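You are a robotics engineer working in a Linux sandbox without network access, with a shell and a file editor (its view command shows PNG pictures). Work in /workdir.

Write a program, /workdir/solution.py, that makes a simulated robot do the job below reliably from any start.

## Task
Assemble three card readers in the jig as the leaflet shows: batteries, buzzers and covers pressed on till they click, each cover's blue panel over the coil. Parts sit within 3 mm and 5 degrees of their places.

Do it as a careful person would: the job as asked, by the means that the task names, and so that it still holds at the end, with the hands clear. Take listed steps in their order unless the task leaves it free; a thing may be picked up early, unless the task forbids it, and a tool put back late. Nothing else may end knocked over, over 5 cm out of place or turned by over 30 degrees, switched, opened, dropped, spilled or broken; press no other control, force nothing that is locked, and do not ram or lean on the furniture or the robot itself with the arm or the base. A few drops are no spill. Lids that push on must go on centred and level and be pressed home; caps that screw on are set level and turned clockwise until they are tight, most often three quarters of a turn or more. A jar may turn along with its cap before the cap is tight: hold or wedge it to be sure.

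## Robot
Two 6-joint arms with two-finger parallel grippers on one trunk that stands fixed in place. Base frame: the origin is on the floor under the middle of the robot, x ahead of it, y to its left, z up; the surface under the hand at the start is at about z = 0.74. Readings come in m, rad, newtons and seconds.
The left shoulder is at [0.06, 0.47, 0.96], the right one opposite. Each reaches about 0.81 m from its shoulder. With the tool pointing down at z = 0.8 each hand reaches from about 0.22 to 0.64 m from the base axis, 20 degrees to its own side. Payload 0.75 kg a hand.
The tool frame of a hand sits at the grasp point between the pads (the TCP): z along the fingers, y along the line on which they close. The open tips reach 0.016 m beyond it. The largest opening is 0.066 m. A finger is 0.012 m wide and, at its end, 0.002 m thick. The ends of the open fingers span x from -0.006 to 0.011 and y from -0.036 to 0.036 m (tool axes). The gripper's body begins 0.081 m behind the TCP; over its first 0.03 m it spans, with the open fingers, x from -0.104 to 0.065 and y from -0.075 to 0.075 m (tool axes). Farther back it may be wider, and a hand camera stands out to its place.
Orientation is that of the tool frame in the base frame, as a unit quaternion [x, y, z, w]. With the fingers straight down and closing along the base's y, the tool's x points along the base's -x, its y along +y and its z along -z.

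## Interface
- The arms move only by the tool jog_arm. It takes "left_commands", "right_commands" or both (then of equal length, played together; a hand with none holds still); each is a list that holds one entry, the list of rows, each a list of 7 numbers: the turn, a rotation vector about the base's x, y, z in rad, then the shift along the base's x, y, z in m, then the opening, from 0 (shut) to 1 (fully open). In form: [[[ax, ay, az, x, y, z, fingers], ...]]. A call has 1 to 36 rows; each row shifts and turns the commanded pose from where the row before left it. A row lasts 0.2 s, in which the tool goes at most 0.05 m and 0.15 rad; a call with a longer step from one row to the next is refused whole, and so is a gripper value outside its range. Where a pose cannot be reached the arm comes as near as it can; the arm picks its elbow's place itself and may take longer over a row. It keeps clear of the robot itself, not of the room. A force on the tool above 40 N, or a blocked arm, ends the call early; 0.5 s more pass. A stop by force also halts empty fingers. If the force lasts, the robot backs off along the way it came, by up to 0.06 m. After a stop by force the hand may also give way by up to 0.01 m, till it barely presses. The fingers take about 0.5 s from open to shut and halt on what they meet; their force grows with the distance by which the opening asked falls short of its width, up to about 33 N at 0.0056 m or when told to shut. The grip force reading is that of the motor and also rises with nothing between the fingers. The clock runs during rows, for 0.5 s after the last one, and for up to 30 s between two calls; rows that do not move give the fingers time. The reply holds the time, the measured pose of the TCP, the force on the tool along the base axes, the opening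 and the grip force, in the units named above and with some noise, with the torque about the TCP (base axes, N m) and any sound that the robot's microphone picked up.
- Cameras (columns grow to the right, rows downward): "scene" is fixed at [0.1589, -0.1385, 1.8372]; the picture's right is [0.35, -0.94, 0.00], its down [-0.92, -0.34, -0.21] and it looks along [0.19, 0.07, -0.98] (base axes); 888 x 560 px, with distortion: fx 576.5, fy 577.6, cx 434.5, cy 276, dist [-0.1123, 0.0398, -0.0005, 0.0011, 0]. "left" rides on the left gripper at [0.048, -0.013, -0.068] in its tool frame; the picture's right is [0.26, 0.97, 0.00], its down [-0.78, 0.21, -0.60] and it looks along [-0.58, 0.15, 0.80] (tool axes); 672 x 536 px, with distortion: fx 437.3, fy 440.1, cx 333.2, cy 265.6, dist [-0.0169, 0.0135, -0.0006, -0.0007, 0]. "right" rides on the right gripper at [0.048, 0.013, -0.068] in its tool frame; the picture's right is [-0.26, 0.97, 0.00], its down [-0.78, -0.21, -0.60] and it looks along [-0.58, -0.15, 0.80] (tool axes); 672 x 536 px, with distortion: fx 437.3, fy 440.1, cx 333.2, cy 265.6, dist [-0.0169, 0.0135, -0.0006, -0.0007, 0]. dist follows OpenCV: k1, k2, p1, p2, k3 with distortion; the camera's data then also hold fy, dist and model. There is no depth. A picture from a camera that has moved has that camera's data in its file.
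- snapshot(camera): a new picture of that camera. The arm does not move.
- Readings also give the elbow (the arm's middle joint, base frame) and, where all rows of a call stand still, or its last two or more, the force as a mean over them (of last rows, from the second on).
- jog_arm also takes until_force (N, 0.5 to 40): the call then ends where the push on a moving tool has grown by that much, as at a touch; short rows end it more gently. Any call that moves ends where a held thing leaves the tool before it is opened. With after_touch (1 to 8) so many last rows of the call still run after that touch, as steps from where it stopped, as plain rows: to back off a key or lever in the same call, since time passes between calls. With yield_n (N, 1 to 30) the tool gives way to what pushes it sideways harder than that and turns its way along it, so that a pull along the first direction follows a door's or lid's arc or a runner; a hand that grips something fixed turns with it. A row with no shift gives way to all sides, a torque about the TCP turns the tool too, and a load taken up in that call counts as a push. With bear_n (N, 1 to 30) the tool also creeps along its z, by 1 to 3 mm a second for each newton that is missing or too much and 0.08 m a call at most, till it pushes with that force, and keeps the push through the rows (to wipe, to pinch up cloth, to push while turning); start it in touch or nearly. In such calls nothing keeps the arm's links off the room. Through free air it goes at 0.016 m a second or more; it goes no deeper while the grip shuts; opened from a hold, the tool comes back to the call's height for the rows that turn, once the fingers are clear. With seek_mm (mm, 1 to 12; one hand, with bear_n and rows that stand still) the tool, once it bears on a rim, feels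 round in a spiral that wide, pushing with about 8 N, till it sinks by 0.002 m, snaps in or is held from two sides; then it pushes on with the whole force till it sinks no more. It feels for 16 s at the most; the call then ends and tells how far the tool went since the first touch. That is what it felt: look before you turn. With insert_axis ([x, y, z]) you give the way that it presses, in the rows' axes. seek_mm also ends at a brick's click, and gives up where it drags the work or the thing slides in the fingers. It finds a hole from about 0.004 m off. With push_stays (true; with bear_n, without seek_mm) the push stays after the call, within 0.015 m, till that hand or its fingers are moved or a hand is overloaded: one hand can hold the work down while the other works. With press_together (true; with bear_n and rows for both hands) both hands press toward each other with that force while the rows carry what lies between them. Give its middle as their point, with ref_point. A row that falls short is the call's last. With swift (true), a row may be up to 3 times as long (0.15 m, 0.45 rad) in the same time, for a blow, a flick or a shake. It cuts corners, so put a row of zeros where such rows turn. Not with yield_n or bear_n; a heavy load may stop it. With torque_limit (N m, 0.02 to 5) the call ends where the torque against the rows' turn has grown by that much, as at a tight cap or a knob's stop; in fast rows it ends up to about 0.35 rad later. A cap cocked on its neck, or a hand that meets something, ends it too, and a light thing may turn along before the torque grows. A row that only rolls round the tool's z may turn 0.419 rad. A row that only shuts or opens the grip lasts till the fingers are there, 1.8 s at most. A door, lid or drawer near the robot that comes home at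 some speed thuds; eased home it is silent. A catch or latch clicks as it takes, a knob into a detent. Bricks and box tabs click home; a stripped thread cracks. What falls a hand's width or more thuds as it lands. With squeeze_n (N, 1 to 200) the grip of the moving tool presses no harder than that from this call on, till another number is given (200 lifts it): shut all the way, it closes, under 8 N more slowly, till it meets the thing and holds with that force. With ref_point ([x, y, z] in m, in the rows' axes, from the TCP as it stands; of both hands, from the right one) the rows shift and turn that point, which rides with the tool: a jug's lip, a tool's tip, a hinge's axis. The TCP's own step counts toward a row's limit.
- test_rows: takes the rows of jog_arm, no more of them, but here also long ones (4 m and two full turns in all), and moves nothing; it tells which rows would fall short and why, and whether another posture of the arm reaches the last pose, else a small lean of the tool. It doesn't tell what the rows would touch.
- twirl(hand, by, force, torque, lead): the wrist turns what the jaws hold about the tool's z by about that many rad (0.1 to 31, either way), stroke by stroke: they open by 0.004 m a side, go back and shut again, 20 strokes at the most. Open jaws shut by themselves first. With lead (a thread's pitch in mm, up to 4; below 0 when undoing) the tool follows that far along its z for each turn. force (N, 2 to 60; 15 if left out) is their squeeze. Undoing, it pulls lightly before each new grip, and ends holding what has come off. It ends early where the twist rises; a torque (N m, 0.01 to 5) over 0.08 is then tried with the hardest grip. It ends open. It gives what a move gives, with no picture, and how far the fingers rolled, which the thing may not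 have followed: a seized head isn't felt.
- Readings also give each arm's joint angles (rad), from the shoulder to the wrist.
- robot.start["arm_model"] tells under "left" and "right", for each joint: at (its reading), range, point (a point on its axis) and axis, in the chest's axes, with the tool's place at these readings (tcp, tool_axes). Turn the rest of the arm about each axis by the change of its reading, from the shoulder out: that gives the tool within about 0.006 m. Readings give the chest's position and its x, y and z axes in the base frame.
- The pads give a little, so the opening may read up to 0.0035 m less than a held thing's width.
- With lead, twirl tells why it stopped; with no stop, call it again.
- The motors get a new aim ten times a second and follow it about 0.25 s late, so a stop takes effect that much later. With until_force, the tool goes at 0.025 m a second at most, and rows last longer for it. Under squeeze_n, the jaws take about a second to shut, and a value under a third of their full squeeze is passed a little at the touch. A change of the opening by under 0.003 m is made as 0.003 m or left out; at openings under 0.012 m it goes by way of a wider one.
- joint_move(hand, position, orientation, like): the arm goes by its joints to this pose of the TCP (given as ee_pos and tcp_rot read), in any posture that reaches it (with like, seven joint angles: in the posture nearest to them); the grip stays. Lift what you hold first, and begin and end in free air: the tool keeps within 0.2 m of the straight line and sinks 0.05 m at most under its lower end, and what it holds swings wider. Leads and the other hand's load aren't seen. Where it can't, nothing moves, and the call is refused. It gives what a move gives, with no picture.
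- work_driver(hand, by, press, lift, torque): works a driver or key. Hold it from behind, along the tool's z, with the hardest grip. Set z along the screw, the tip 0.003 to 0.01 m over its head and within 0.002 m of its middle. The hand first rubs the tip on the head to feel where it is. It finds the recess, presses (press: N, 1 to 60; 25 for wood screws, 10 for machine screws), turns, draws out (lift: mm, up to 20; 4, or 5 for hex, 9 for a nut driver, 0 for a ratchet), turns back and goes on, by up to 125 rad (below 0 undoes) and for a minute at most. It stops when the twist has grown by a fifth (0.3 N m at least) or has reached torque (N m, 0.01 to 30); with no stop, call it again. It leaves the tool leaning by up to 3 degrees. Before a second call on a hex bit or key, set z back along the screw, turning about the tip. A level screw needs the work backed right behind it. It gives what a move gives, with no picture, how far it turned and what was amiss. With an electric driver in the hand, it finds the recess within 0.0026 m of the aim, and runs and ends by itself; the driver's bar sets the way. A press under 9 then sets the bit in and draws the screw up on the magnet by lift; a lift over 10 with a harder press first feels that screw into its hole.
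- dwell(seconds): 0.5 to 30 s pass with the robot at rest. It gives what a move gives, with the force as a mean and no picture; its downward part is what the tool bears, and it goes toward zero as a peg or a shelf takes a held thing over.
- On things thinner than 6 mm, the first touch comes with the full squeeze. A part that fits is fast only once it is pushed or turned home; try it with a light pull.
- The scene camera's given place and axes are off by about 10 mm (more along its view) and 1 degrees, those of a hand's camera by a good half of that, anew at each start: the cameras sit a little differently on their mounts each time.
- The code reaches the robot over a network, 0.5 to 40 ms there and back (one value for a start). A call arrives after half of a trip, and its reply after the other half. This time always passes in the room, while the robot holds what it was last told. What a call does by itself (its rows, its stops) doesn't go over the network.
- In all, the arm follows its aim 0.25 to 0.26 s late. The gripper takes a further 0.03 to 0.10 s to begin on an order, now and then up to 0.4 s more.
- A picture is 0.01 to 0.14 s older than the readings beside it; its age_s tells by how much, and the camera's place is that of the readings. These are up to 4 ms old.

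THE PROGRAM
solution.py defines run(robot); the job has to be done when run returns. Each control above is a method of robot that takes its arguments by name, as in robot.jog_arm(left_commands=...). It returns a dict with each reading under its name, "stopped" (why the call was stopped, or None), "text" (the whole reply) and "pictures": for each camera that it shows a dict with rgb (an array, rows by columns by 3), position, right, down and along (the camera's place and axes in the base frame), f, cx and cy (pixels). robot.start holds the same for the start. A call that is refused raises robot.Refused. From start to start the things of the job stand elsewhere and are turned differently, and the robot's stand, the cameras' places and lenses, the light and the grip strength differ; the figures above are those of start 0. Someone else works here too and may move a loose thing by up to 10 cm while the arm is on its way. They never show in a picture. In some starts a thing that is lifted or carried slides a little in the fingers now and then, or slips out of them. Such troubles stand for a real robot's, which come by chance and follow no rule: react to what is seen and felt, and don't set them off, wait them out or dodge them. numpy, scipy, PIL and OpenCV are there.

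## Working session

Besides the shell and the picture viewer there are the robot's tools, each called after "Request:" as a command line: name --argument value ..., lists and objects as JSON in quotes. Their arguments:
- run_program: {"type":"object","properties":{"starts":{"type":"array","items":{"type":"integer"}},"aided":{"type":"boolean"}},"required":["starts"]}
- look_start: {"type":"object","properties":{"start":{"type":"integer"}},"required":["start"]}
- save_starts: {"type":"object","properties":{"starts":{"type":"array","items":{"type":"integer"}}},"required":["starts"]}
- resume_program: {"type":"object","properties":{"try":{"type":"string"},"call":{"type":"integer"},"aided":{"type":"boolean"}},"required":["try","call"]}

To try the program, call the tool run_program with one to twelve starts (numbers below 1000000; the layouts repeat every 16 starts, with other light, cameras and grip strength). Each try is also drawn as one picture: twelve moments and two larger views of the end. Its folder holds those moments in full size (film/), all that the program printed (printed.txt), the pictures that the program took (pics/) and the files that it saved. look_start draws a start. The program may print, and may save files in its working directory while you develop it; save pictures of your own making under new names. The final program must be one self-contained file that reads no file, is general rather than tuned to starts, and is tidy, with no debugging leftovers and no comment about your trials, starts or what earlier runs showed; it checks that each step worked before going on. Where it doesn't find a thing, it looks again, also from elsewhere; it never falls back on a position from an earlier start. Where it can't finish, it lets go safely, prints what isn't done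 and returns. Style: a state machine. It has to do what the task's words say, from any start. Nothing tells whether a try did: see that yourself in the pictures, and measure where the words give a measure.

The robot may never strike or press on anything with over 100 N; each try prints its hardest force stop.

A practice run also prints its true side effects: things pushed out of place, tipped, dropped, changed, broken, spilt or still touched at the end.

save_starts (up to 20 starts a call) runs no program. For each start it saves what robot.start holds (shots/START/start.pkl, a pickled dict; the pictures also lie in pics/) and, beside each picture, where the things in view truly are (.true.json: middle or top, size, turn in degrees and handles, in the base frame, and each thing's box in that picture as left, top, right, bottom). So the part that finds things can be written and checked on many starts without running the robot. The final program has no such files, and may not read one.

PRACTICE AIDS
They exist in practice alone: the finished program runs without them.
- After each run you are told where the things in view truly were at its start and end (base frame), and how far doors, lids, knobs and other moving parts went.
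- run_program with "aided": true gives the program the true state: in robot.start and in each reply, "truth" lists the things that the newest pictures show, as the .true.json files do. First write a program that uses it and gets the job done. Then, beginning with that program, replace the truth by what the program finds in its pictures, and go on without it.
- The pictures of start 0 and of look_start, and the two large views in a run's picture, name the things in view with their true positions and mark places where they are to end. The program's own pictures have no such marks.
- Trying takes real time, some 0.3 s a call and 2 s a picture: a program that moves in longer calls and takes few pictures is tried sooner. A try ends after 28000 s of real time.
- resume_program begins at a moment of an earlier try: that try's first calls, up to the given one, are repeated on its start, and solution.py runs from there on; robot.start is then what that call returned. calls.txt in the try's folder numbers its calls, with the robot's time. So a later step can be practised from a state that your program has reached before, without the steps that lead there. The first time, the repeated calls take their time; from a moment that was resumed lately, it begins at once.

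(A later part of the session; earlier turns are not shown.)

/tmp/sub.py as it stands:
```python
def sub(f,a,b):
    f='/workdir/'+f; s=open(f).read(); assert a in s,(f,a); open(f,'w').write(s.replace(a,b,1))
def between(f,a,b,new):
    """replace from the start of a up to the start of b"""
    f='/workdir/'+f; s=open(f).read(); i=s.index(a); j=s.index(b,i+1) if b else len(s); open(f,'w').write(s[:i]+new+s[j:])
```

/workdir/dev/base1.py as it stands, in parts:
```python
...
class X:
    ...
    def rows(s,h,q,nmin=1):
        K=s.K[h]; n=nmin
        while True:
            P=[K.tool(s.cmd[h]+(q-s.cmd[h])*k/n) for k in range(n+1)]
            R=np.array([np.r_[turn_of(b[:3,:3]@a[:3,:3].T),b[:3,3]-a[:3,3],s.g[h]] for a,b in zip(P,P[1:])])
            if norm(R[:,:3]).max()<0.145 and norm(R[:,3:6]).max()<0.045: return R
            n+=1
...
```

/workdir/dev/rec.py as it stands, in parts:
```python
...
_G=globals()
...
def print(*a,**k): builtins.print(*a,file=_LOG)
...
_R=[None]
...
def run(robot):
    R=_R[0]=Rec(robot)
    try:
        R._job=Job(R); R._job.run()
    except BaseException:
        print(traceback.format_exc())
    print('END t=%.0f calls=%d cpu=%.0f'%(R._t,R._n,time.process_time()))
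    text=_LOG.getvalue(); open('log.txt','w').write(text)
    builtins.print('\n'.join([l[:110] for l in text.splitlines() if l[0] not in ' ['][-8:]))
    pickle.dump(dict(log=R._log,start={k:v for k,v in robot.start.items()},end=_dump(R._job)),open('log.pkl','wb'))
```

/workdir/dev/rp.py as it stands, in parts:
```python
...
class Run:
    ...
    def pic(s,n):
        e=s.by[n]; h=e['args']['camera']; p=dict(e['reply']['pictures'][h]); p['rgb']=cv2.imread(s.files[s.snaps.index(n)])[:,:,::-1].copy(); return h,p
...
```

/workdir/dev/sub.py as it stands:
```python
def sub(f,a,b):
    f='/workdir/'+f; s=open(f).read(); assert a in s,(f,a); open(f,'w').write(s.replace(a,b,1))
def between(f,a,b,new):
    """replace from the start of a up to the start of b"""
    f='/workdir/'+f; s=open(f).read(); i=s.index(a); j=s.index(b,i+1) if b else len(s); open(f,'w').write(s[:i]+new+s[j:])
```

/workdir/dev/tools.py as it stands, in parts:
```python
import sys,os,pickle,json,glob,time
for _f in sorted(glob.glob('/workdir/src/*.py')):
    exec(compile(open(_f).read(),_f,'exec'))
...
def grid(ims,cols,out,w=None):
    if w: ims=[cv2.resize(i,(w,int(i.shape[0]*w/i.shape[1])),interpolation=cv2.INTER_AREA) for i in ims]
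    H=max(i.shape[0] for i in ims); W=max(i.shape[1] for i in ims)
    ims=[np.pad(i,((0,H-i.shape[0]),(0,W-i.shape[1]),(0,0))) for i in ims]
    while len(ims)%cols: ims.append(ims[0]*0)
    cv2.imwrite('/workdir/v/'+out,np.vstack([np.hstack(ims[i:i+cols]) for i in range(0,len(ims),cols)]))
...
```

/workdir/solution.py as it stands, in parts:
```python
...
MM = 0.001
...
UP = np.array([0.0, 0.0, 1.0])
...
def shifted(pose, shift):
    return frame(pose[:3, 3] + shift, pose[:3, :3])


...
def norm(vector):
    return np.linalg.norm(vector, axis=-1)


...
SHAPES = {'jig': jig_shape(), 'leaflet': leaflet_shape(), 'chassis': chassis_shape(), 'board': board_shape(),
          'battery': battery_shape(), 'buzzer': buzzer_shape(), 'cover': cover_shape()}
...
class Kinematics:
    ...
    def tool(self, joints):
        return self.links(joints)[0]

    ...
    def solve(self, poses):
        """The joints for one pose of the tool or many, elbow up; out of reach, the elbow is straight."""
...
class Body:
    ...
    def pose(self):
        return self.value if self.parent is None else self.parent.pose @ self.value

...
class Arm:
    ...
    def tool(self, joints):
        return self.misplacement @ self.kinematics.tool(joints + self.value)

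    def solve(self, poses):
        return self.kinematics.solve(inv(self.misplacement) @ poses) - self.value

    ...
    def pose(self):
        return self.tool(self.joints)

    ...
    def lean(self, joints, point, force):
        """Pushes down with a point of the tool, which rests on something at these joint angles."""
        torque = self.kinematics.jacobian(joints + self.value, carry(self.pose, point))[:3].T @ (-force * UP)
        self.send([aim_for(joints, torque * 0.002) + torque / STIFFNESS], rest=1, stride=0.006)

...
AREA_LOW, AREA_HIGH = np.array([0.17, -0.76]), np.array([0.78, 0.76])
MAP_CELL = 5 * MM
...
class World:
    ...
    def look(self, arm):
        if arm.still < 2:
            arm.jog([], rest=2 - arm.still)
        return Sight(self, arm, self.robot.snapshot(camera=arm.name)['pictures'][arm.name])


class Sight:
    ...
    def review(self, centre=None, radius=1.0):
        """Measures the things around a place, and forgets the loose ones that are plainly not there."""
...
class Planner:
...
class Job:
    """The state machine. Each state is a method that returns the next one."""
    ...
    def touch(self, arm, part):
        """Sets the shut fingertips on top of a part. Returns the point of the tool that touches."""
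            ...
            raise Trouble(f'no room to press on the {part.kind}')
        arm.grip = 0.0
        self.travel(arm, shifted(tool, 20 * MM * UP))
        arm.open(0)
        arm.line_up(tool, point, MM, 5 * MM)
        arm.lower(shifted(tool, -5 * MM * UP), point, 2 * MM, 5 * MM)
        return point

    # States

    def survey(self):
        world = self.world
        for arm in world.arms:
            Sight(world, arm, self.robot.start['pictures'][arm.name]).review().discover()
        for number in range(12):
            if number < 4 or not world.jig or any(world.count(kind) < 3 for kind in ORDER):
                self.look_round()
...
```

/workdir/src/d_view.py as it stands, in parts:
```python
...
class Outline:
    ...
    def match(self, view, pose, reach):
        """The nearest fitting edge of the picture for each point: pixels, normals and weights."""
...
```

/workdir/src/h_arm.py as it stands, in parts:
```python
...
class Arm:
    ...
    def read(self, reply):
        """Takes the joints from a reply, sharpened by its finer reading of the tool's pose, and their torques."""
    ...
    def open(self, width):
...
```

View /workdir/v/u5.png

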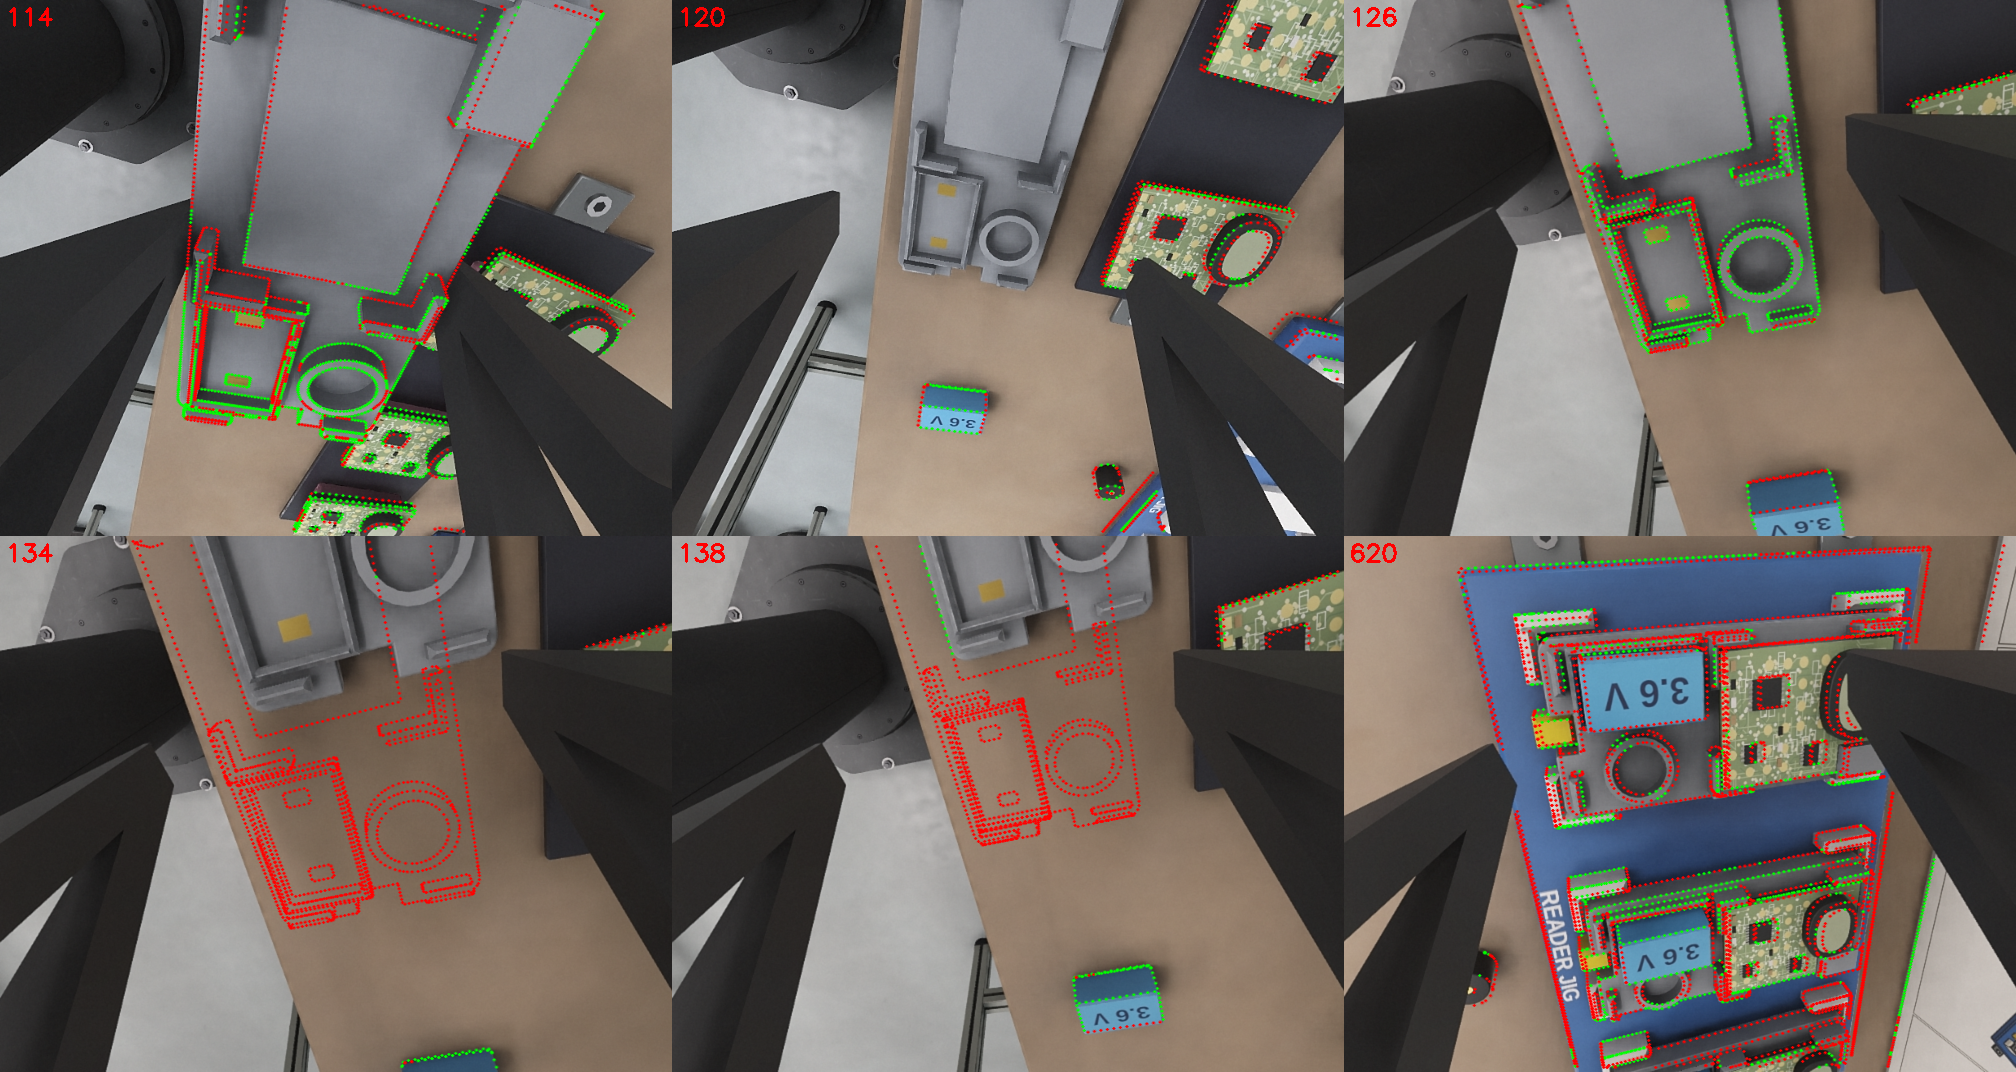

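```bash
cd /workdir; export OMP_NUM_THREADS=1 OPENBLAS_NUM_THREADS=1; cat > dev/st.py <<'E'
import sys,glob,re,numpy as np
np.set_printoptions(precision=1,suppress=True,linewidth=200)
def vec(s): return [np.array(x.split(),float) for x in re.findall(r'\[([-\d. ]+)\]',s)]
for d in sorted(sum([glob.glob('/workdir/runs/'+a) for a in sys.argv[1:]],[])):
    L=open(d+'/log.txt').read().splitlines(); print(d.split('/')[-1]); rows=[]; cur=None; state=''
    for l in L:
        m=re.match(r'\[#(\d+) .*?\] (\w+) ?(.*)',l)
        if m:
            state=m[2]
            if state=='APPROACH':
                cur=dict(h=m[3][0],txt=re.sub(r' cost.*|\(.*?\)|pitch |-> ','',m[3]),off=[],lean=[],snap='',n=m[1],looks=0,lines=0); rows.append(cur)
            continue
        if cur is None: continue
        if 'snap' in l: cur['snap']+=state[0]
        if state=='INSERT' and l.strip().startswith('line'): cur['lines']+=1
        if l.strip().startswith('offset'): cur['off'].append((state[:4],vec(l)[0]))
        if l.strip().startswith('lean'): cur['lean'].append((int(l.split()[1]),*vec(l)))
    for r in rows:
        if 'nest' in r['txt'] and r['off']:
            o=' '.join(('*' if s=='INSE' else '')+re.sub(' +',' ',str(v)) for s,v in r['off'])
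            le=r['lean']; x=''
            if le: x='| %s F%d %s %s'%(le[0][1][:2],le[-1][0],le[-1][1],le[-1][2])
            print('  #%s'%r['n'],r['txt'].replace('right','r').replace('left','l').replace('nest ','n'),'L%d'%r['lines'],o,r['snap'],re.sub(' +',' ',x))
E
python3 dev/st.py '015_start11' '015_start14' 015_start15 015_start3
```

```text
015_start11
  #50 r chas 0 n2 L7 [ 0.1 -0.1 0.3 0.4 -0.2 -0.1]  
  #172 r chas -10 n1 L4 [ 0.3 -0.3 -0.3 -0.1 -0.6 0.1]  
  #212 r chas -30 n0 L3 [-0.2 0.4 -0.3 -0.3 -0.2 0.1]  
  #251 r boar -15 n1 L2 [-0.3 0.8 1. -0. -0.4 -0.1]  
  #313 r boar 5 n2 L2 [ 0.4 0.4 0.5 0.1 -1.3 0. ]  
  #373 r boar -35 n0 L3 [ 0.7 0.2 0.8 -0.2 -0.7 0.2]  
  #415 r batt 0 n2 L3 [ 0. 0.1 1.3 -0.1 -0.1 -1. ] P | [ 0.5 -1.1] F12 [ 0.4 -0.5 0.3] [ 8.3 4.5 13.5]
  #465 r batt -25 n1 L6 [ 0.3 -0.3 1.4 0.5 0.2 -0.5] P | [-0.6 0.6] F16 [0. 0.6 0.5] [ 1.2 0.3 17.2]
  #555 r batt -25 n0 L5 [-0.1 0.2 1.4 0.4 0.1 -0.5] [-1.8 2.8 7.5 0.4 14.8 -0.9]  | [ 3.8 -2.2] F24 [ 4.7 -2.8 -0.3] [ 6.5 5.7 25.6]
  #621 r batt -40 n0 L10 *[ 1. 0.1 3.1 -0.1 0.1 -0.3] [-0.8 0.5 0.2 1.6 4.6 0.6] P | [ 0.4 -1.6] F20 [ 2.1 -3.9 -0.7] [ 2.4 2.7 21.6]
  #698 r buzz 0 n1 L2 [ 0.2 0.5 0.4 -1.1 -0.2 0. ] [-0.3 -0.6 0.6 -1.9 -0.6 -0.1] P | [-3.3 4.9] F12 [ 0.2 -0.3 -0.6] [ 1. -0.9 14.5]
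  #769 r buzz 0 n2 L2 [-0. 0.6 0.2 -1.7 -0.4 0.1] P | [ 0.7 -2.7] F24 [ 1.1 -3.4 -1.5] [ 7.1 4.2 27.1]
  #820 r buzz 15 n0 L11 *[-0.4 -0.6 4.2 -0.1 -0.1 0.1] [-0.2 0.7 0.6 -0.5 0.1 -0. ] [-0.4 0.4 0.9 -0.2 2.4 -0. ] [-0.6 0.7 0.9 1.2 2.9 1.2]  | [ 0.4 -1.4] F24 [ 3.2 -4.5 -0.8] [14.9 11.3 29.1]
  #942 r cove 0 n2 L6 [-0.1 0.2 1.6 0.1 -0.4 -0. ] P | [ 0.7 -0.9] F16 [ 1.4 -1.4 -0.9] [10.1 5.4 20.5]
  #1003 r cove -10 n1 L6 [ 0.2 0.1 1.2 0.3 0.3 -0.1] P | [-0.8 1.9] F16 [-0.1 0.8 -1.1] [ 8. 5.1 19.6]
  #1064 r cove -30 n0 L7 [-0.7 1.2 1.3 0.3 0.5 0.3] P | [-3.9 3.8] F16 [-3.1 2.6 -0.9] [14. 12.4 19.5]
015_start14
  #15 l chas -40 n0 L2 [-0.4 -0.2 0.4 -0. -0. -0.4]  
  #87 r chas -5 n2 L7 [ 0.5 -0.4 -0. -0.2 -0.3 -0.1]  
  #169 r chas -20 n1 L3 [ 0.3 -0. -0. -0.3 -0.3 0.1]  
  #203 r boar -40 n1 L3 [ 0.3 -0.1 0.4 -0.1 -0.3 0.4]  
  #264 r boar -10 n2 L2 [-0.6 0.5 0.8 -0.3 -0.3 0.2]  
  #454 l boar -40 n0 L7 [-0.1 -0.4 0.4 0.3 -1.4 -0.6]  
  #495 r batt 0 n2 L2 [-0.2 0.1 1.5 0.4 0.9 0.3] P | [-0.2 0.8] F12 [0.1 0.3 0.8] [-3.6 -2.4 19.7]
  #541 r batt -20 n1 L3 [ 0. 0.2 1.8 -0.5 -0.4 -0.5] P | [-2.2 3.2] F12 [-2.7 2.6 0.7] [ 6.9 5.9 18.1]
  #588 l batt -35 n0 L2 [ 0.3 -0.3 1.9 -0.3 -0.3 -0.6] P | [ 0.1 -0.5] F12 [-0.9 -1.4 0.6] [ 0.7 -1.3 15.9]
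  #631 r buzz 0 n2 L2 [ 0.2 0.2 -0.1 0.5 0.9 0. ] P | [0.5 1. ] F12 [ 0.6 0.6 -0.3] [-5.1 -3.6 18.8]
  #678 r buzz -10 n1 L7 [ 0.3 0.1 0.2 0.1 1.8 -0.1] P | [-0.7 1. ] F12 [-0.3 0.7 -0.5] [ 6.1 4.2 19.7]
  #730 r buzz -25 n0 L7 [-0.1 0.2 0.6 0. -0.1 -0.2] P | [ 1.6 -0.7] F7 [ 1.6 -0.7 -0.8] [-5.1 -5.6 13.4]
  #791 r cove 5 n2 L3 [-0.6 0.7 1.3 0.3 -0.1 -0.1] P | [-3.4 5.3] F12 [-3.1 5.2 0.3] [-1.6 -0.8 18. ]
  #847 r cove -20 n1 L6 [-0.1 0.3 1.2 0.4 0.2 -0. ] P | [-0.4 1.2] F16 [ 0.6 -0.2 -0.2] [-4.5 -4.2 19.3]
  #966 r cove -40 n0 L1 [-1. 1.5 1.1 -0. 0.1 -0.1] P | [-1.2 1.4] F12 [ 0.2 -0.2 -0.1] [-1.7 -3.4 17.6]
015_start15
  #16 l chas -15 n0 L3 [-0.2 -0.2 0.3 0.1 0.3 -0.1]  
  #55 l chas -35 n1 L10 [-0.4 0.2 -0.1 -0.1 -0.2 -0.2]  
  #154 r chas 0 n2 L2 [-0.4 0.2 0.4 0.3 -0.2 -0.1]  
  #191 l boar 20 n0 L2 [ 0.4 -0.4 0.7 -0.7 -0.7 -0.1]  
  #256 r boar 5 n2 L3 [-0. 0.5 0.3 0. -1.2 0.1]  
  #322 r boar -20 n1 L5 [ 0.2 0.7 0.7 -0.1 -0.5 0.1]  
  #359 r batt 0 n2 L2 [-0.3 -0.2 1.4 0.4 0.5 -0.5] P | [ 0.1 -0.2] F12 [ 0.2 -0.1 -0.1] [ 4.5 4.5 17.7]
  #406 l batt 5 n0 L3 [ 0.4 0.6 1.7 0.4 -0.7 -0.2] P | [-1.2 0.8] F12 [-1.4 0.5 0.1] [ 7.6 -8.6 17.7]
  #454 l batt -30 n1 L3 [-0.1 -0.3 1.6 -0.4 0.2 0.1] [ 1.3 -0. 3.3 3.3 -2.2 -0.4] P | [-1.1 0.3] F12 [ 1.7 1.2 -0.3] [-2.9 1.5 14.7]
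  #526 r buzz 0 n2 L2 [0.4 0. 0.4 0.3 0.6 0. ] P | [-0.3 0.5] F12 [ 0.4 0.1 -0.8] [ 0.9 0.7 15.4]
  #608 r buzz -5 n1 L2 [ 0.2 0. -0.4 -2.2 0.1 -0.1] P | [ 2.1 -0.7] F20 [ 2.9 -1.4 -1.7] [ 4. 3.8 24.1]
  #656 l buzz -10 n0 L2 [ 0.2 -0. -0.1 -1.1 0.7 0.1] P | [0.3 1.3] F24 [-1.2 0.1 -1.4] [-3.3 2.1 24.7]
  #711 r cove 0 n2 L6 [-0.4 0.5 1.8 -0. -0. 0.1] P | [0. 1.3] F16 [ 0.9 0.9 -0.5] [-5.6 -4.3 20.4]
  #782 r cove -15 n1 L6 [-0.2 0.7 1.5 0.2 0.3 0.1] P | [0.1 0.2] F16 [ 0.9 -0.4 -0.7] [ 3.4 3.2 19.4]
  #885 l cove -15 n0 L2 [0.6 0.6 1.4 0.3 0.1 0.1] P | [1.9 2.4] F16 [ 0.7 1.7 -0.9] [ 7.1 -6.7 18.5]
015_start3
  #14 l chas -5 n0 L7 [-0.7 -0.6 0.2 -0.2 0.5 0.1]  
  #61 l chas 20 n1 L7 [-0.6 -0.4 -0.1 0.1 0. -0. ]  
  #137 r chas -10 n2 L3 [-0.1 0.5 0.1 -0.1 -0.3 0.2]  
  #185 l boar -10 n0 L7 [ 0.3 0.4 0.6 -0.5 -1.3 0.1]  
  #229 l boar 35 n1 L8 [-0.4 -0.7 0.5 -0.8 -0.5 -0.2]  
  #307 r boar -15 n2 L2 [-0.3 0.6 1. -0.2 -0.5 0.1]  
  #345 r batt -5 n2 L2 [ 0.2 -0.1 1.6 -0.3 -0.6 -0.1] P | [-0.9 1. ] F12 [-0.4 0.4 1.2] [-1.3 -0.7 15.8]
  #393 l batt -15 n0 L4 [-0.1 0. 1.2 1. -0.1 0.9] P | [2.4 2. ] F12 [1.8 1.7 1. ] [ 5.5 -4.6 16.9]
  #444 r batt -30 n1 L3 [-0.1 0.2 1.7 -0.1 0.3 -0.4] P | [-2.8 2.8] F12 [-1.6 1.8 0.6] [-1.7 -0.2 14.5]
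  #502 l buzz 0 n0 L6 [ 0.5 -0. 0.3 -0.1 0.4 -0. ] P | [2.6 2.5] F7 [ 2.6 2.5 -0.6] [ 3.7 -2.3 13.4]
  #561 r buzz 0 n2 L2 [ 0.4 -0. 0.3 0.8 0.4 -0.2] P | [0. 0.9] F12 [ 0.4 0.8 -0.3] [-2.9 -2.7 19. ]
  #611 l buzz -20 n1 L4 [-0. -0.4 1.7 -1.2 1.3 0. ] [-0.4 -0.3 1.9 -0.2 1.6 -0.1] [-0.6 -0.3 1.4 -1. 2. -0. ]  | [-2.5 -0.8] F24 [-2.9 -1.1 0.4] [-0.6 1.8 29.8]
  #685 r cove -10 n2 L2 [-0.8 0.7 1.6 0.2 0.3 -0. ] P | [-2.7 3.2] F16 [-1.5 2.3 0.3] [ 7.5 5.5 19.4]
  #745 r cove -35 n1 L1 [-0.6 2. 2.7 -2.9 0.1 -0.2] P | [-0.5 2.7] F12 [ 1. 0.7 -0.4] [ 7.5 8.5 16.2]
  #832 l cove -5 n0 L7 [-0.4 -0. 1.3 0.4 -0.1 -0.1] P | [3. 3.6] F16 [ 1.6 2.2 -0.5] [-2.2 1.2 19.2]
```

```bash
cd /workdir; export OMP_NUM_THREADS=1 OPENBLAS_NUM_THREADS=1; cat > dev/u6.py <<'E'
exec(open('/workdir/dev/rp.py').read())
R=Run(sys.argv[1]); a,b=int(sys.argv[3]),int(sys.argv[4]); last=None
for e in R.log:
    if a<=e['n']<=b:
        T=e['reply'].get('truth')
        if T and e['kind']=='snapshot':
            x=[(t['centre'],t['tilt'],t['foot_top_z']) for t in T if sys.argv[2] in t['name'] and t['centre'][2]>0.76]
            if x!=last: print(e['n'],e['state'],x)
            last=x
E
python3 dev/u6.py 015_start3 buzz 500 900; ./pl 015_start3 | awk '/#611/,/#685/' | tail -52;  python3 dev/u6.py 015_start11 buzz 700 1000
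```

```text
505 approach []
521 grip [([0.351, 0.036, 0.783], 0, [0.776, 0.79])]
523 insert [([0.475, 0.092, 0.806], 1, [0.799, 0.814])]
527 insert [([0.472, 0.088, 0.784], 1, [0.777, 0.791])]
545 inspect [([0.475, 0.088, 0.774], 0, [0.767, 0.781])]
564 approach [([0.475, 0.088, 0.773], 0, [0.766, 0.78])]
578 grip [([0.475, 0.088, 0.773], 0, [0.766, 0.78]), ([0.419, -0.347, 0.783], 1, [0.776, 0.79])]
580 insert [([0.475, 0.088, 0.773], 0, [0.766, 0.78]), ([0.476, -0.092, 0.807], 1, [0.8, 0.814])]
584 insert [([0.475, 0.088, 0.773], 0, [0.766, 0.78]), ([0.475, -0.092, 0.785], 0, [0.778, 0.792])]
596 inspect [([0.475, 0.088, 0.773], 0, [0.766, 0.78]), ([0.475, -0.093, 0.774], 0, [0.767, 0.781])]
614 approach [([0.475, 0.088, 0.773], 0, [0.766, 0.78]), ([0.475, -0.093, 0.773], 0, [0.766, 0.78])]
626 grip [([0.475, 0.088, 0.773], 0, [0.766, 0.78]), ([0.377, 0.083, 0.783], 1, [0.776, 0.79]), ([0.475, -0.093, 0.773], 0, [0.766, 0.78])]
628 insert [([0.475, 0.088, 0.773], 0, [0.766, 0.78]), ([0.474, 0.0, 0.807], 1, [0.8, 0.815]), ([0.475, -0.093, 0.773], 0, [0.766, 0.78])]
632 insert [([0.475, 0.088, 0.773], 0, [0.766, 0.78]), ([0.476, -0.002, 0.783], 1, [0.776, 0.79]), ([0.475, -0.093, 0.773], 0, [0.766, 0.78])]
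646 inspect [([0.475, 0.088, 0.773], 0, [0.766, 0.78]), ([0.475, -0.002, 0.774], 0, [0.767, 0.781]), ([0.475, -0.093, 0.773], 0, [0.766, 0.78])]
725 inspect [([0.475, 0.088, 0.773], 0, [0.766, 0.78]), ([0.475, -0.002, 0.774], 0, [0.767, 0.781]), ([0.476, -0.092, 0.773], 0, [0.766, 0.78])]
745 preview [([0.475, 0.088, 0.773], 0, [0.766, 0.78]), ([0.475, -0.002, 0.774], 0, [0.767, 0.781]), ([0.475, -0.093, 0.773], 0, [0.766, 0.78])]
801 approach [([0.475, 0.088, 0.773], 0, [0.766, 0.78]), ([0.476, -0.003, 0.774], 0, [0.767, 0.781]), ([0.475, -0.093, 0.773], 0, [0.766, 0.78])]
 lower 3 h0.5 [1.2 -0.8 -0.5 -0.3 0.0 -0.1]
 open 0.0 -> 14.4
 line [-1.6 0.2 -1.0 0.2 0.7 0.1]
 held #626 q0.83 n65 s1 [0.1 0.1 -0.7 -0.1 0.5 0.0]
 look #626 l: buzz q0.83 s1
[#626 749s] BRING 
[#627 754s] INSERT 
 look #628 l: jig q0.80 s0, chas q0.67 s0, boar q0.84 s2, batt q1.00 s0
 line [0.1 -1.7 2.5 -0.4 -0.1 -0.1]
 lower 1 h-2.5 [0.5 -2.3 2.5 -0.6 -0.4 -0.1]
 look #632 l: jig q0.81 s6, chas q0.62 s0, boar q0.80 s1, batt q0.71 s0
 line [0.5 -2.0 3.0 -0.5 -0.2 0.1]
 lower 1 h-0.2 [0.3 -2.1 0.2 -0.5 -0.2 0.1]
 line [1.1 -1.1 2.6 -0.2 -0.2 0.3]
 lower 1 h0.5 [0.6 -0.7 -0.5 -0.2 -0.1 0.3]
 lower 7 h1.6 [0.2 -0.5 -1.6 0.0 -0.1 0.1]
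 line [1.1 -2.2 2.9 -0.6 -0.2 0.6]
[#645 771s] INSPECT 
 unseen #646 buzz(480,83)
 look #646 l: chas q0.62 s4, buzz q0.78 s2, jig q0.78 s2, boar q0.87 s1, batt q0.64 s0
 offset [-0.0 -0.4 1.7 -1.2 1.3 0.0]
[#646 771s] PRESS 
 open 0.0 -> 0.0
 line [1.7 -1.6 3.2 -0.5 -0.1 0.0]
 lower 1 h0.0 [1.4 -1.6 -0.0 -0.6 -0.1 0.1]
 line [0.2 -1.5 2.4 -0.4 0.0 0.1]
 lower 1 h-1.8 [1.7 -0.9 1.8 -0.5 -0.3 0.1]
 lower 5 h3.9 [-0.2 -0.3 -3.8 -0.1 0.1 -0.0]
 lean 7 [-2.5 -0.8 -0.2] [0.6 0.7 13.6]
 lean 12 [-2.9 -1.1 -0.3] [1.4 -0.5 18.4]
 lean 16 [-3.4 -1.3 -0.1] [5.8 -5.2 21.3]
 lean 20 [-3.4 -1.5 -0.2] [5.1 -8.6 25.2]
 lean 24 [-3.8 -1.6 -0.1] [5.7 -5.6 28.1]
 line [1.4 -1.4 3.0 -0.4 -0.3 0.3]
[#663 791s] INSPECT 
 look #664 l: chas q0.58 s2, buzz q0.74 s0, jig q0.77 s3, chas q0.61 s1, boar q0.82 s2, batt q0.89 s0, buzz q0.54 s0
 offset [-0.4 -0.3 1.9 -0.2 1.6 -0.1]
[#664 791s] PRESS 
 open 0.0 -> 0.0
 lower 4 h0.5 [-0.2 0.4 -0.5 -0.1 0.1 -0.0]
 lower 5 h4.0 [-0.9 1.2 -4.0 -0.2 -0.0 -0.1]
 lean 7 [-0.6 -0.1 0.1] [7.0 -8.3 13.9]
 lean 12 [-1.1 -0.5 0.1] [3.6 -3.5 18.7]
 lean 16 [-1.4 -0.7 -0.0] [3.6 -5.2 22.7]
 lean 20 [-2.0 -0.7 0.0] [9.9 -9.6 25.4]
 lean 24 [-2.9 -1.1 0.4] [-0.6 1.8 29.8]
 line [1.6 -2.3 3.3 -0.5 -0.2 0.2]
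[#681 810s] INSPECT 
 look #682 l: chas q0.59 s1, buzz q0.74 s0, jig q0.77 s1, chas q0.62 s1, boar q0.82 s1, batt q0.96 s0, buzz q0.55 s0
 offset [-0.6 -0.3 1.4 -1.0 2.0 -0.0]
[#682 810s] PREVIEW 
 unseen #685 chas(511,5)
700 approach []
712 grip [([0.45, -0.148, 0.785], 1, [0.778, 0.793])]
714 insert [([0.525, -0.155, 0.814], 2, [0.807, 0.822])]
719 insert [([0.526, -0.153, 0.785], 2, [0.778, 0.793])]
732 inspect [([0.526, -0.152, 0.774], 0, [0.767, 0.781])]
753 inspect [([0.525, -0.153, 0.774], 0, [0.767, 0.781])]
771 approach [([0.525, -0.153, 0.773], 0, [0.766, 0.78])]
785 grip [([0.525, -0.153, 0.773], 0, [0.766, 0.78]), ([0.535, -0.34, 0.784], 1, [0.777, 0.791])]
787 insert [([0.525, -0.153, 0.773], 0, [0.766, 0.78]), ([0.524, -0.239, 0.809], 2, [0.802, 0.817])]
792 insert [([0.525, -0.153, 0.773], 0, [0.766, 0.78]), ([0.526, -0.244, 0.784], 2, [0.777, 0.792])]
804 inspect [([0.525, -0.153, 0.773], 0, [0.766, 0.78]), ([0.526, -0.243, 0.774], 0, [0.767, 0.781])]
822 approach [([0.525, -0.153, 0.773], 0, [0.766, 0.78]), ([0.525, -0.243, 0.773], 0, [0.766, 0.78])]
839 grip [([0.525, -0.153, 0.773], 0, [0.766, 0.78]), ([0.525, -0.243, 0.773], 0, [0.766, 0.78]), ([0.533, -0.566, 0.784], 1, [0.777, 0.791])]
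841 insert [([0.525, -0.153, 0.773], 0, [0.766, 0.78]), ([0.525, -0.243, 0.773], 0, [0.766, 0.78]), ([0.524, -0.063, 0.813], 3, [0.805, 0.82])]
845 insert [([0.525, -0.153, 0.773], 0, [0.766, 0.78]), ([0.525, -0.243, 0.773], 0, [0.766, 0.78]), ([0.523, -0.064, 0.785], 2, [0.778, 0.793])]
855 insert [([0.525, -0.153, 0.773], 0, [0.766, 0.78]), ([0.525, -0.243, 0.773], 0, [0.766, 0.78]), ([0.524, -0.064, 0.778], 1, [0.771, 0.785])]
857 insert [([0.525, -0.153, 0.773], 0, [0.766, 0.78]), ([0.525, -0.243, 0.773], 0, [0.766, 0.78]), ([0.524, -0.064, 0.791], 1, [0.784, 0.798])]
874 insert [([0.525, -0.153, 0.773], 0, [0.766, 0.78]), ([0.525, -0.243, 0.773], 0, [0.766, 0.78]), ([0.524, -0.065, 0.785], 0, [0.778, 0.792])]
893 inspect [([0.525, -0.153, 0.773], 0, [0.766, 0.78]), ([0.525, -0.243, 0.773], 0, [0.766, 0.78]), ([0.526, -0.063, 0.774], 0, [0.767, 0.781])]
940 inspect [([0.525, -0.153, 0.773], 0, [0.766, 0.78]), ([0.525, -0.243, 0.773], 0, [0.766, 0.78]), ([0.525, -0.063, 0.774], 0, [0.767, 0.781])]
```

```bash
cd /workdir
cat > build.py <<'E'
import glob,sys,re,pickle,base64,zlib
src=''.join(open(f).read() for f in sorted(glob.glob('/workdir/src/*.py')))
if 'final' not in sys.argv:
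    job=src[src.index('    # States'):]
    names=[n for n in re.findall(r'    def (\w+)\(self\):',job)]
    src+='\nSTATES_DEV=%r\nRESUME=None\n'%names+open('/workdir/dev/rec.py').read()
    for a in sys.argv[1:]:
        if a.startswith('resume='):
            run,n,state=a[7:].split(':'); d=pickle.load(open(f'/workdir/runs/{run}/log.pkl','rb'))
            e=[e for e in d['log'] if e['n']==int(n)][0]
            src+='\nRESUME=(%r,%r,%r)\n'%(base64.b64encode(zlib.compress(e['dump'])),int(n)-1,state)
        else: src+='\n'+open(a).read()
open('/workdir/solution.py','w').write(src)
compile(src,'s','exec'); print('built',len(src.splitlines()),'lines')
E
python3 - <<'E'
exec(open('/workdir/dev/sub.py').read())
sub('dev/rec.py',"""        R._job=Job(R); R._job.run()
""","""        if RESUME:
            import base64,zlib
            cells=np.dstack(np.meshgrid(*(np.arange(a,b,MAP_CELL) for a,b in zip(AREA_LOW,AREA_HIGH))))
            class U(pickle.Unpickler):
                def persistent_load(s,p):
                    k,v=p
                    return {'cls':lambda:_G[v],'shape':lambda:SHAPES[v],'robot':lambda:R,'planner':lambda:None,'cells':lambda:cells,'unseen':lambda:np.full(cells.shape[:2],0.1)}[k]()
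            j=R._job=U(io.BytesIO(zlib.decompress(base64.b64decode(RESUME[0])))).load(); R._n=RESUME[1]
            if '_upgrade' in _G: _upgrade(j)
            j.planner=Planner(j.world); j.survey=getattr(j,RESUME[2])
        else: R._job=Job(R)
        R._job.run()
""")
E
cat > dev/y1.py <<'E'
def _tr(R,tag):
    rep=R.snapshot(camera=R._job.move.arm.name); c=R._job.move.seat.pose[:2,3]
    print('T',tag,[(t['name'][-6:],t['centre'],t['tilt']) for t in rep['truth'] if norm(np.array(t['centre'][:2])-c)<0.04 and 'board' not in t['name']])
def _exp(self):
    R=_R[0]; arm,seat=self.move.arm,self.move.seat; part=seat.part
    self.world.look(arm).review(seat.pose[:3,3],0.08)
    point=self.touch(arm,part); joints=arm.joints; _tr(R,'touch')
    print('Q',np.round(joints*1000),np.degrees(np.arccos(-arm.pose[2,2])))
    for force in (4,8,12,16,20,24,28):
        arm.lean(joints,point,force); _tr(R,force); print('Q',np.round((arm.joints-joints)*1000,1),np.round((arm.aim-joints)*1000,1))
        if arm.clicked: return None
    base=arm.kinematics.tool(joints+arm.value)
    for k,d in enumerate([(1,0),(2,0),(3,0),(4,0),(5,0),(6,0),(3,2),(3,-2)]):
        sh=(d[0]*arm.outward+d[1]*np.cross(UP,arm.outward))*MM
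        arm.lean(arm.kinematics.solve(shifted(base,sh))-arm.value,point,16); _tr(R,d)
        if arm.clicked: return None
Job.exp=_exp
E
python3 build.py resume=015_start3:646:exp dev/y1.py; sed -n '640,650p' runs/015_start3/calls.txt | cut -c1-150
```

```text
built 2241 lines
640 766.0 s jog_arm
641 766.7 s jog_arm
642 767.4 s jog_arm
643 768.1 s jog_arm
644 769.0 s jog_arm
645 770.7 s jog_arm
646 770.7 s snapshot
647 773.2 s jog_arm
648 774.3 s jog_arm
649 775.0 s jog_arm
650 776.8 s jog_arm
```

Request:
resume_program --try "015_start3" --call 645 --aided true

```text
start 3: the program ran to its end; ended at 797 s after 40 calls; force stops 0; side effects: cr buzzer1 is still touched; picture: runs/016_start3/film.png
truly, at the start (base frame, m): reader chassis middle [0.478, 0.229, 0.749], turned -115.0 degrees; reader board middle [0.363, 0.328, 0.756], turned -93.0 degrees; reader chassis middle [0.656, 0.354, 0.749], turned 111.0 degrees; reader board middle [0.361, 0.253, 0.756], turned -91.0 degrees; reader chassis middle [0.489, 0.448, 0.749], turned 119.0 degrees; reader board middle [0.36, 0.166, 0.756], turned -89.0 degrees; battery pack middle [0.292, -0.146, 0.747], turned 101.0 degrees; buzzer middle [0.351, 0.036, 0.747], turned -84.0 degrees; reader cover middle [0.399, -0.167, 0.75], turned 76.0 degrees; battery pack middle [0.39, -0.029, 0.747], turned -112.0 degrees; buzzer middle [0.376, 0.082, 0.747], turned -61.0 degrees; reader cover middle [0.639, -0.299, 0.75], turned 2.0 degrees; battery pack middle [0.372, -0.25, 0.747], turned -86.0 degrees; buzzer middle [0.417, -0.349, 0.747], turned -63.0 degrees; reader cover middle [0.478, -0.454, 0.75], turned 109.0 degrees; leaflet middle [0.666, 0.025, 0.887], turned -89.0 degrees
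truly, at the end (base frame, m): reader chassis middle [0.508, 0.01, 0.766], turned -90.0 degrees; reader board middle [0.529, -0.08, 0.774], turned -90.0 degrees; reader chassis middle [0.507, -0.081, 0.766], turned -90.0 degrees; reader board middle [0.529, 0.01, 0.774], turned -90.0 degrees; reader chassis middle [0.507, 0.1, 0.766], turned -90.0 degrees; reader board middle [0.529, 0.101, 0.774], turned -90.0 degrees; battery pack middle [0.478, 0.022, 0.773], turned 90.0 degrees; buzzer middle [0.475, 0.088, 0.773], turned -66.0 degrees; reader cover middle [0.399, -0.167, 0.75], turned 76.0 degrees; battery pack middle [0.477, 0.113, 0.774], turned -90.0 degrees; buzzer middle [0.476, -0.003, 0.774], turned 25.0 degrees; reader cover middle [0.639, -0.299, 0.75], turned 2.0 degrees; battery pack middle [0.477, -0.068, 0.774], turned 90.0 degrees; buzzer middle [0.475, -0.093, 0.773], turned -33.0 degrees; reader cover middle [0.478, -0.454, 0.75], turned 109.0 degrees; leaflet middle [0.666, 0.025, 0.887], turned -89.0 degrees
T (2, 0) [('hassis', [0.507, 0.011, 0.766], 0), ('y pack', [0.477, 0.023, 0.773], 0), ('buzzer', [0.475, -0.00
T (3, 0) [('hassis', [0.507, 0.011, 0.766], 0), ('y pack', [0.477, 0.023, 0.773], 0), ('buzzer', [0.475, -0.00
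T (4, 0) [('hassis', [0.507, 0.011, 0.766], 0), ('y pack', [0.477, 0.023, 0.773], 0), ('buzzer', [0.475, -0.00
T (5, 0) [('hassis', [0.507, 0.01, 0.766], 0), ('y pack', [0.477, 0.023, 0.773], 0), ('buzzer', [0.475, -0.002
T (6, 0) [('hassis', [0.508, 0.01, 0.766], 0), ('y pack', [0.478, 0.022, 0.773], 0), ('buzzer', [0.476, -0.002
T (3, 2) [('hassis', [0.508, 0.01, 0.766], 0), ('y pack', [0.478, 0.022, 0.773], 0), ('buzzer', [0.476, -0.002
T (3, -2) [('hassis', [0.508, 0.01, 0.766], 0), ('y pack', [0.478, 0.022, 0.773], 0), ('buzzer', [0.476, -0.00
END t=797 calls=685 cpu=4
```

```bash
cd /workdir; export OMP_NUM_THREADS=1 OPENBLAS_NUM_THREADS=1; ./pl 016_start3 | cut -c1-170; cat > dev/u7.py <<'E'
exec(open('/workdir/dev/rp.py').read())
R=Run(sys.argv[1]); ims=[]
for k in map(int,sys.argv[2:]):
    n=R.snaps[k]; h,p=R.pic(n); im=np.ascontiguousarray(p['rgb'][100:400,200:560,::-1]); im=cv2.resize(im,None,fx=1.5,fy=1.5); cv2.putText(im,str(n),(5,25),0,0.8,(0,0,255),2); ims.append(im)
grid(ims,3,'u7.png')
E
python3 dev/u7.py 016_start3 1 3 5 8 11 14
```

```text
 unseen #646 buzz(480,83)
 look #646 l: jig q0.77 s4, chas q0.64 s6, boar q0.88 s2, batt q0.69 s0, buzz q0.78 s3
 open 0.0 -> 0.0
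 line [1.4 -1.5 2.4 -0.3 -0.2 0.0]
 lower 1 h0.0 [1.0 -1.3 -0.0 -0.3 -0.2 0.0]
 lower 5 h4.4 [0.4 -0.5 -4.3 -0.1 -0.1 -0.2]
T touch [('hassis', [0.508, 0.01, 0.766], 0), ('y pack', [0.478, 0.023, 0.774], 0), ('buzzer', [0.476, -0.003, 0.774], 0)]
Q [-858.0 946.0 975.0 45.0 898.0 -2588.0] 19.82322383188514
 lean 4 [-2.1 -0.9 0.5] [-2.2 2.8 11.2]
T 4 [('hassis', [0.508, 0.01, 0.766], 0), ('y pack', [0.478, 0.022, 0.773], 0), ('buzzer', [0.475, -0.002, 0.774], 9)]
Q [0.1 0.2 3.0 1.6 4.0 0.1] [0.2 4.1 6.3 -0.3 11.6 0.1]
 lean 8 [-2.3 -1.0 0.6] [8.6 -8.8 13.9]
T 8 [('hassis', [0.508, 0.01, 0.766], 0), ('y pack', [0.478, 0.023, 0.773], 0), ('buzzer', [0.475, -0.002, 0.774], 9)]
Q [0.2 -0.6 4.1 1.7 4.5 0.1] [0.2 13.6 12.5 -1.2 20.0 -0.2]
 lean 12 [-3.5 -1.9 0.6] [-0.6 0.8 17.4]
T 12 [('hassis', [0.507, 0.01, 0.766], 0), ('y pack', [0.477, 0.023, 0.773], 0), ('buzzer', [0.475, -0.001, 0.774], 12)]
Q [0.8 -1.0 3.0 0.5 13.6 3.2] [0.2 23.1 18.7 -1.9 27.7 -0.4]
 lean 16 [-4.0 -2.0 0.8] [1.3 -0.4 21.6]
T 16 [('hassis', [0.507, 0.011, 0.766], 0), ('y pack', [0.477, 0.023, 0.773], 0), ('buzzer', [0.474, -0.001, 0.774], 13)]
Q [1.3 -1.3 2.4 -0.2 17.2 1.2] [0.2 32.6 24.9 -2.9 34.8 -0.7]
 lean 20 [-4.2 -2.2 0.8] [3.3 -3.4 23.6]
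T 20 [('hassis', [0.507, 0.011, 0.766], 0), ('y pack', [0.477, 0.023, 0.773], 0), ('buzzer', [0.474, -0.001, 0.774], 14)]
Q [2.1 -2.1 3.7 -3.0 17.1 5.3] [0.2 42.1 31.0 -4.2 42.2 -1.1]
 lean 24 [-4.5 -2.2 0.7] [8.7 -10.6 30.1]
T 24 [('hassis', [0.507, 0.011, 0.766], 0), ('y pack', [0.477, 0.023, 0.773], 0), ('buzzer', [0.474, -0.001, 0.774], 15)]
Q [1.9 -2.3 4.2 -1.3 17.6 -1.9] [0.2 51.6 37.2 -5.1 49.5 -1.3]
 lean 28 [-6.0 -3.4 0.2] [4.9 -5.4 31.3]
T 28 [('hassis', [0.507, 0.011, 0.766], 0), ('y pack', [0.477, 0.023, 0.773], 0), ('buzzer', [0.474, -0.001, 0.774], 16)]
Q [2.1 -2.5 4.0 -1.2 27.5 -1.8] [0.2 61.1 43.4 -6.3 56.9 -1.8]
 lean 16 [-5.2 -3.2 0.4] [-1.1 1.8 23.2]
T (1, 0) [('hassis', [0.507, 0.011, 0.766], 0), ('y pack', [0.477, 0.023, 0.773], 0), ('buzzer', [0.475, -0.001, 0.774], 14)]
 lean 16 [-5.1 -3.2 0.3] [-4.7 5.6 23.2]
T (2, 0) [('hassis', [0.507, 0.011, 0.766], 0), ('y pack', [0.477, 0.023, 0.773], 0), ('buzzer', [0.475, -0.001, 0.774], 14)]
 lean 16 [-4.7 -2.9 0.3] [-7.9 8.7 23.0]
T (3, 0) [('hassis', [0.507, 0.011, 0.766], 0), ('y pack', [0.477, 0.023, 0.773], 0), ('buzzer', [0.475, -0.001, 0.774], 12)]
 lean 16 [-4.5 -2.8 0.3] [-8.6 9.9 23.1]
T (4, 0) [('hassis', [0.507, 0.011, 0.766], 0), ('y pack', [0.477, 0.023, 0.773], 0), ('buzzer', [0.475, -0.001, 0.774], 11)]
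 lean 16 [-4.1 -2.1 0.2] [-9.6 12.0 24.1]
T (5, 0) [('hassis', [0.507, 0.01, 0.766], 0), ('y pack', [0.477, 0.023, 0.773], 0), ('buzzer', [0.475, -0.002, 0.774], 10)]
 lean 16 [-3.5 -1.7 -0.0] [-12.0 12.9 24.4]
T (6, 0) [('hassis', [0.508, 0.01, 0.766], 0), ('y pack', [0.478, 0.022, 0.773], 0), ('buzzer', [0.476, -0.002, 0.774], 9)]
 lean 16 [-3.5 -1.7 0.0] [5.6 -8.1 25.9]
T (3, 2) [('hassis', [0.508, 0.01, 0.766], 0), ('y pack', [0.478, 0.022, 0.773], 0), ('buzzer', [0.476, -0.002, 0.774], 9)]
 lean 16 [-3.1 -1.9 0.0] [1.0 -0.3 24.3]
T (3, -2) [('hassis', [0.508, 0.01, 0.766], 0), ('y pack', [0.478, 0.022, 0.773], 0), ('buzzer', [0.476, -0.003, 0.774], 9)]
END t=797 calls=685 cpu=4
```

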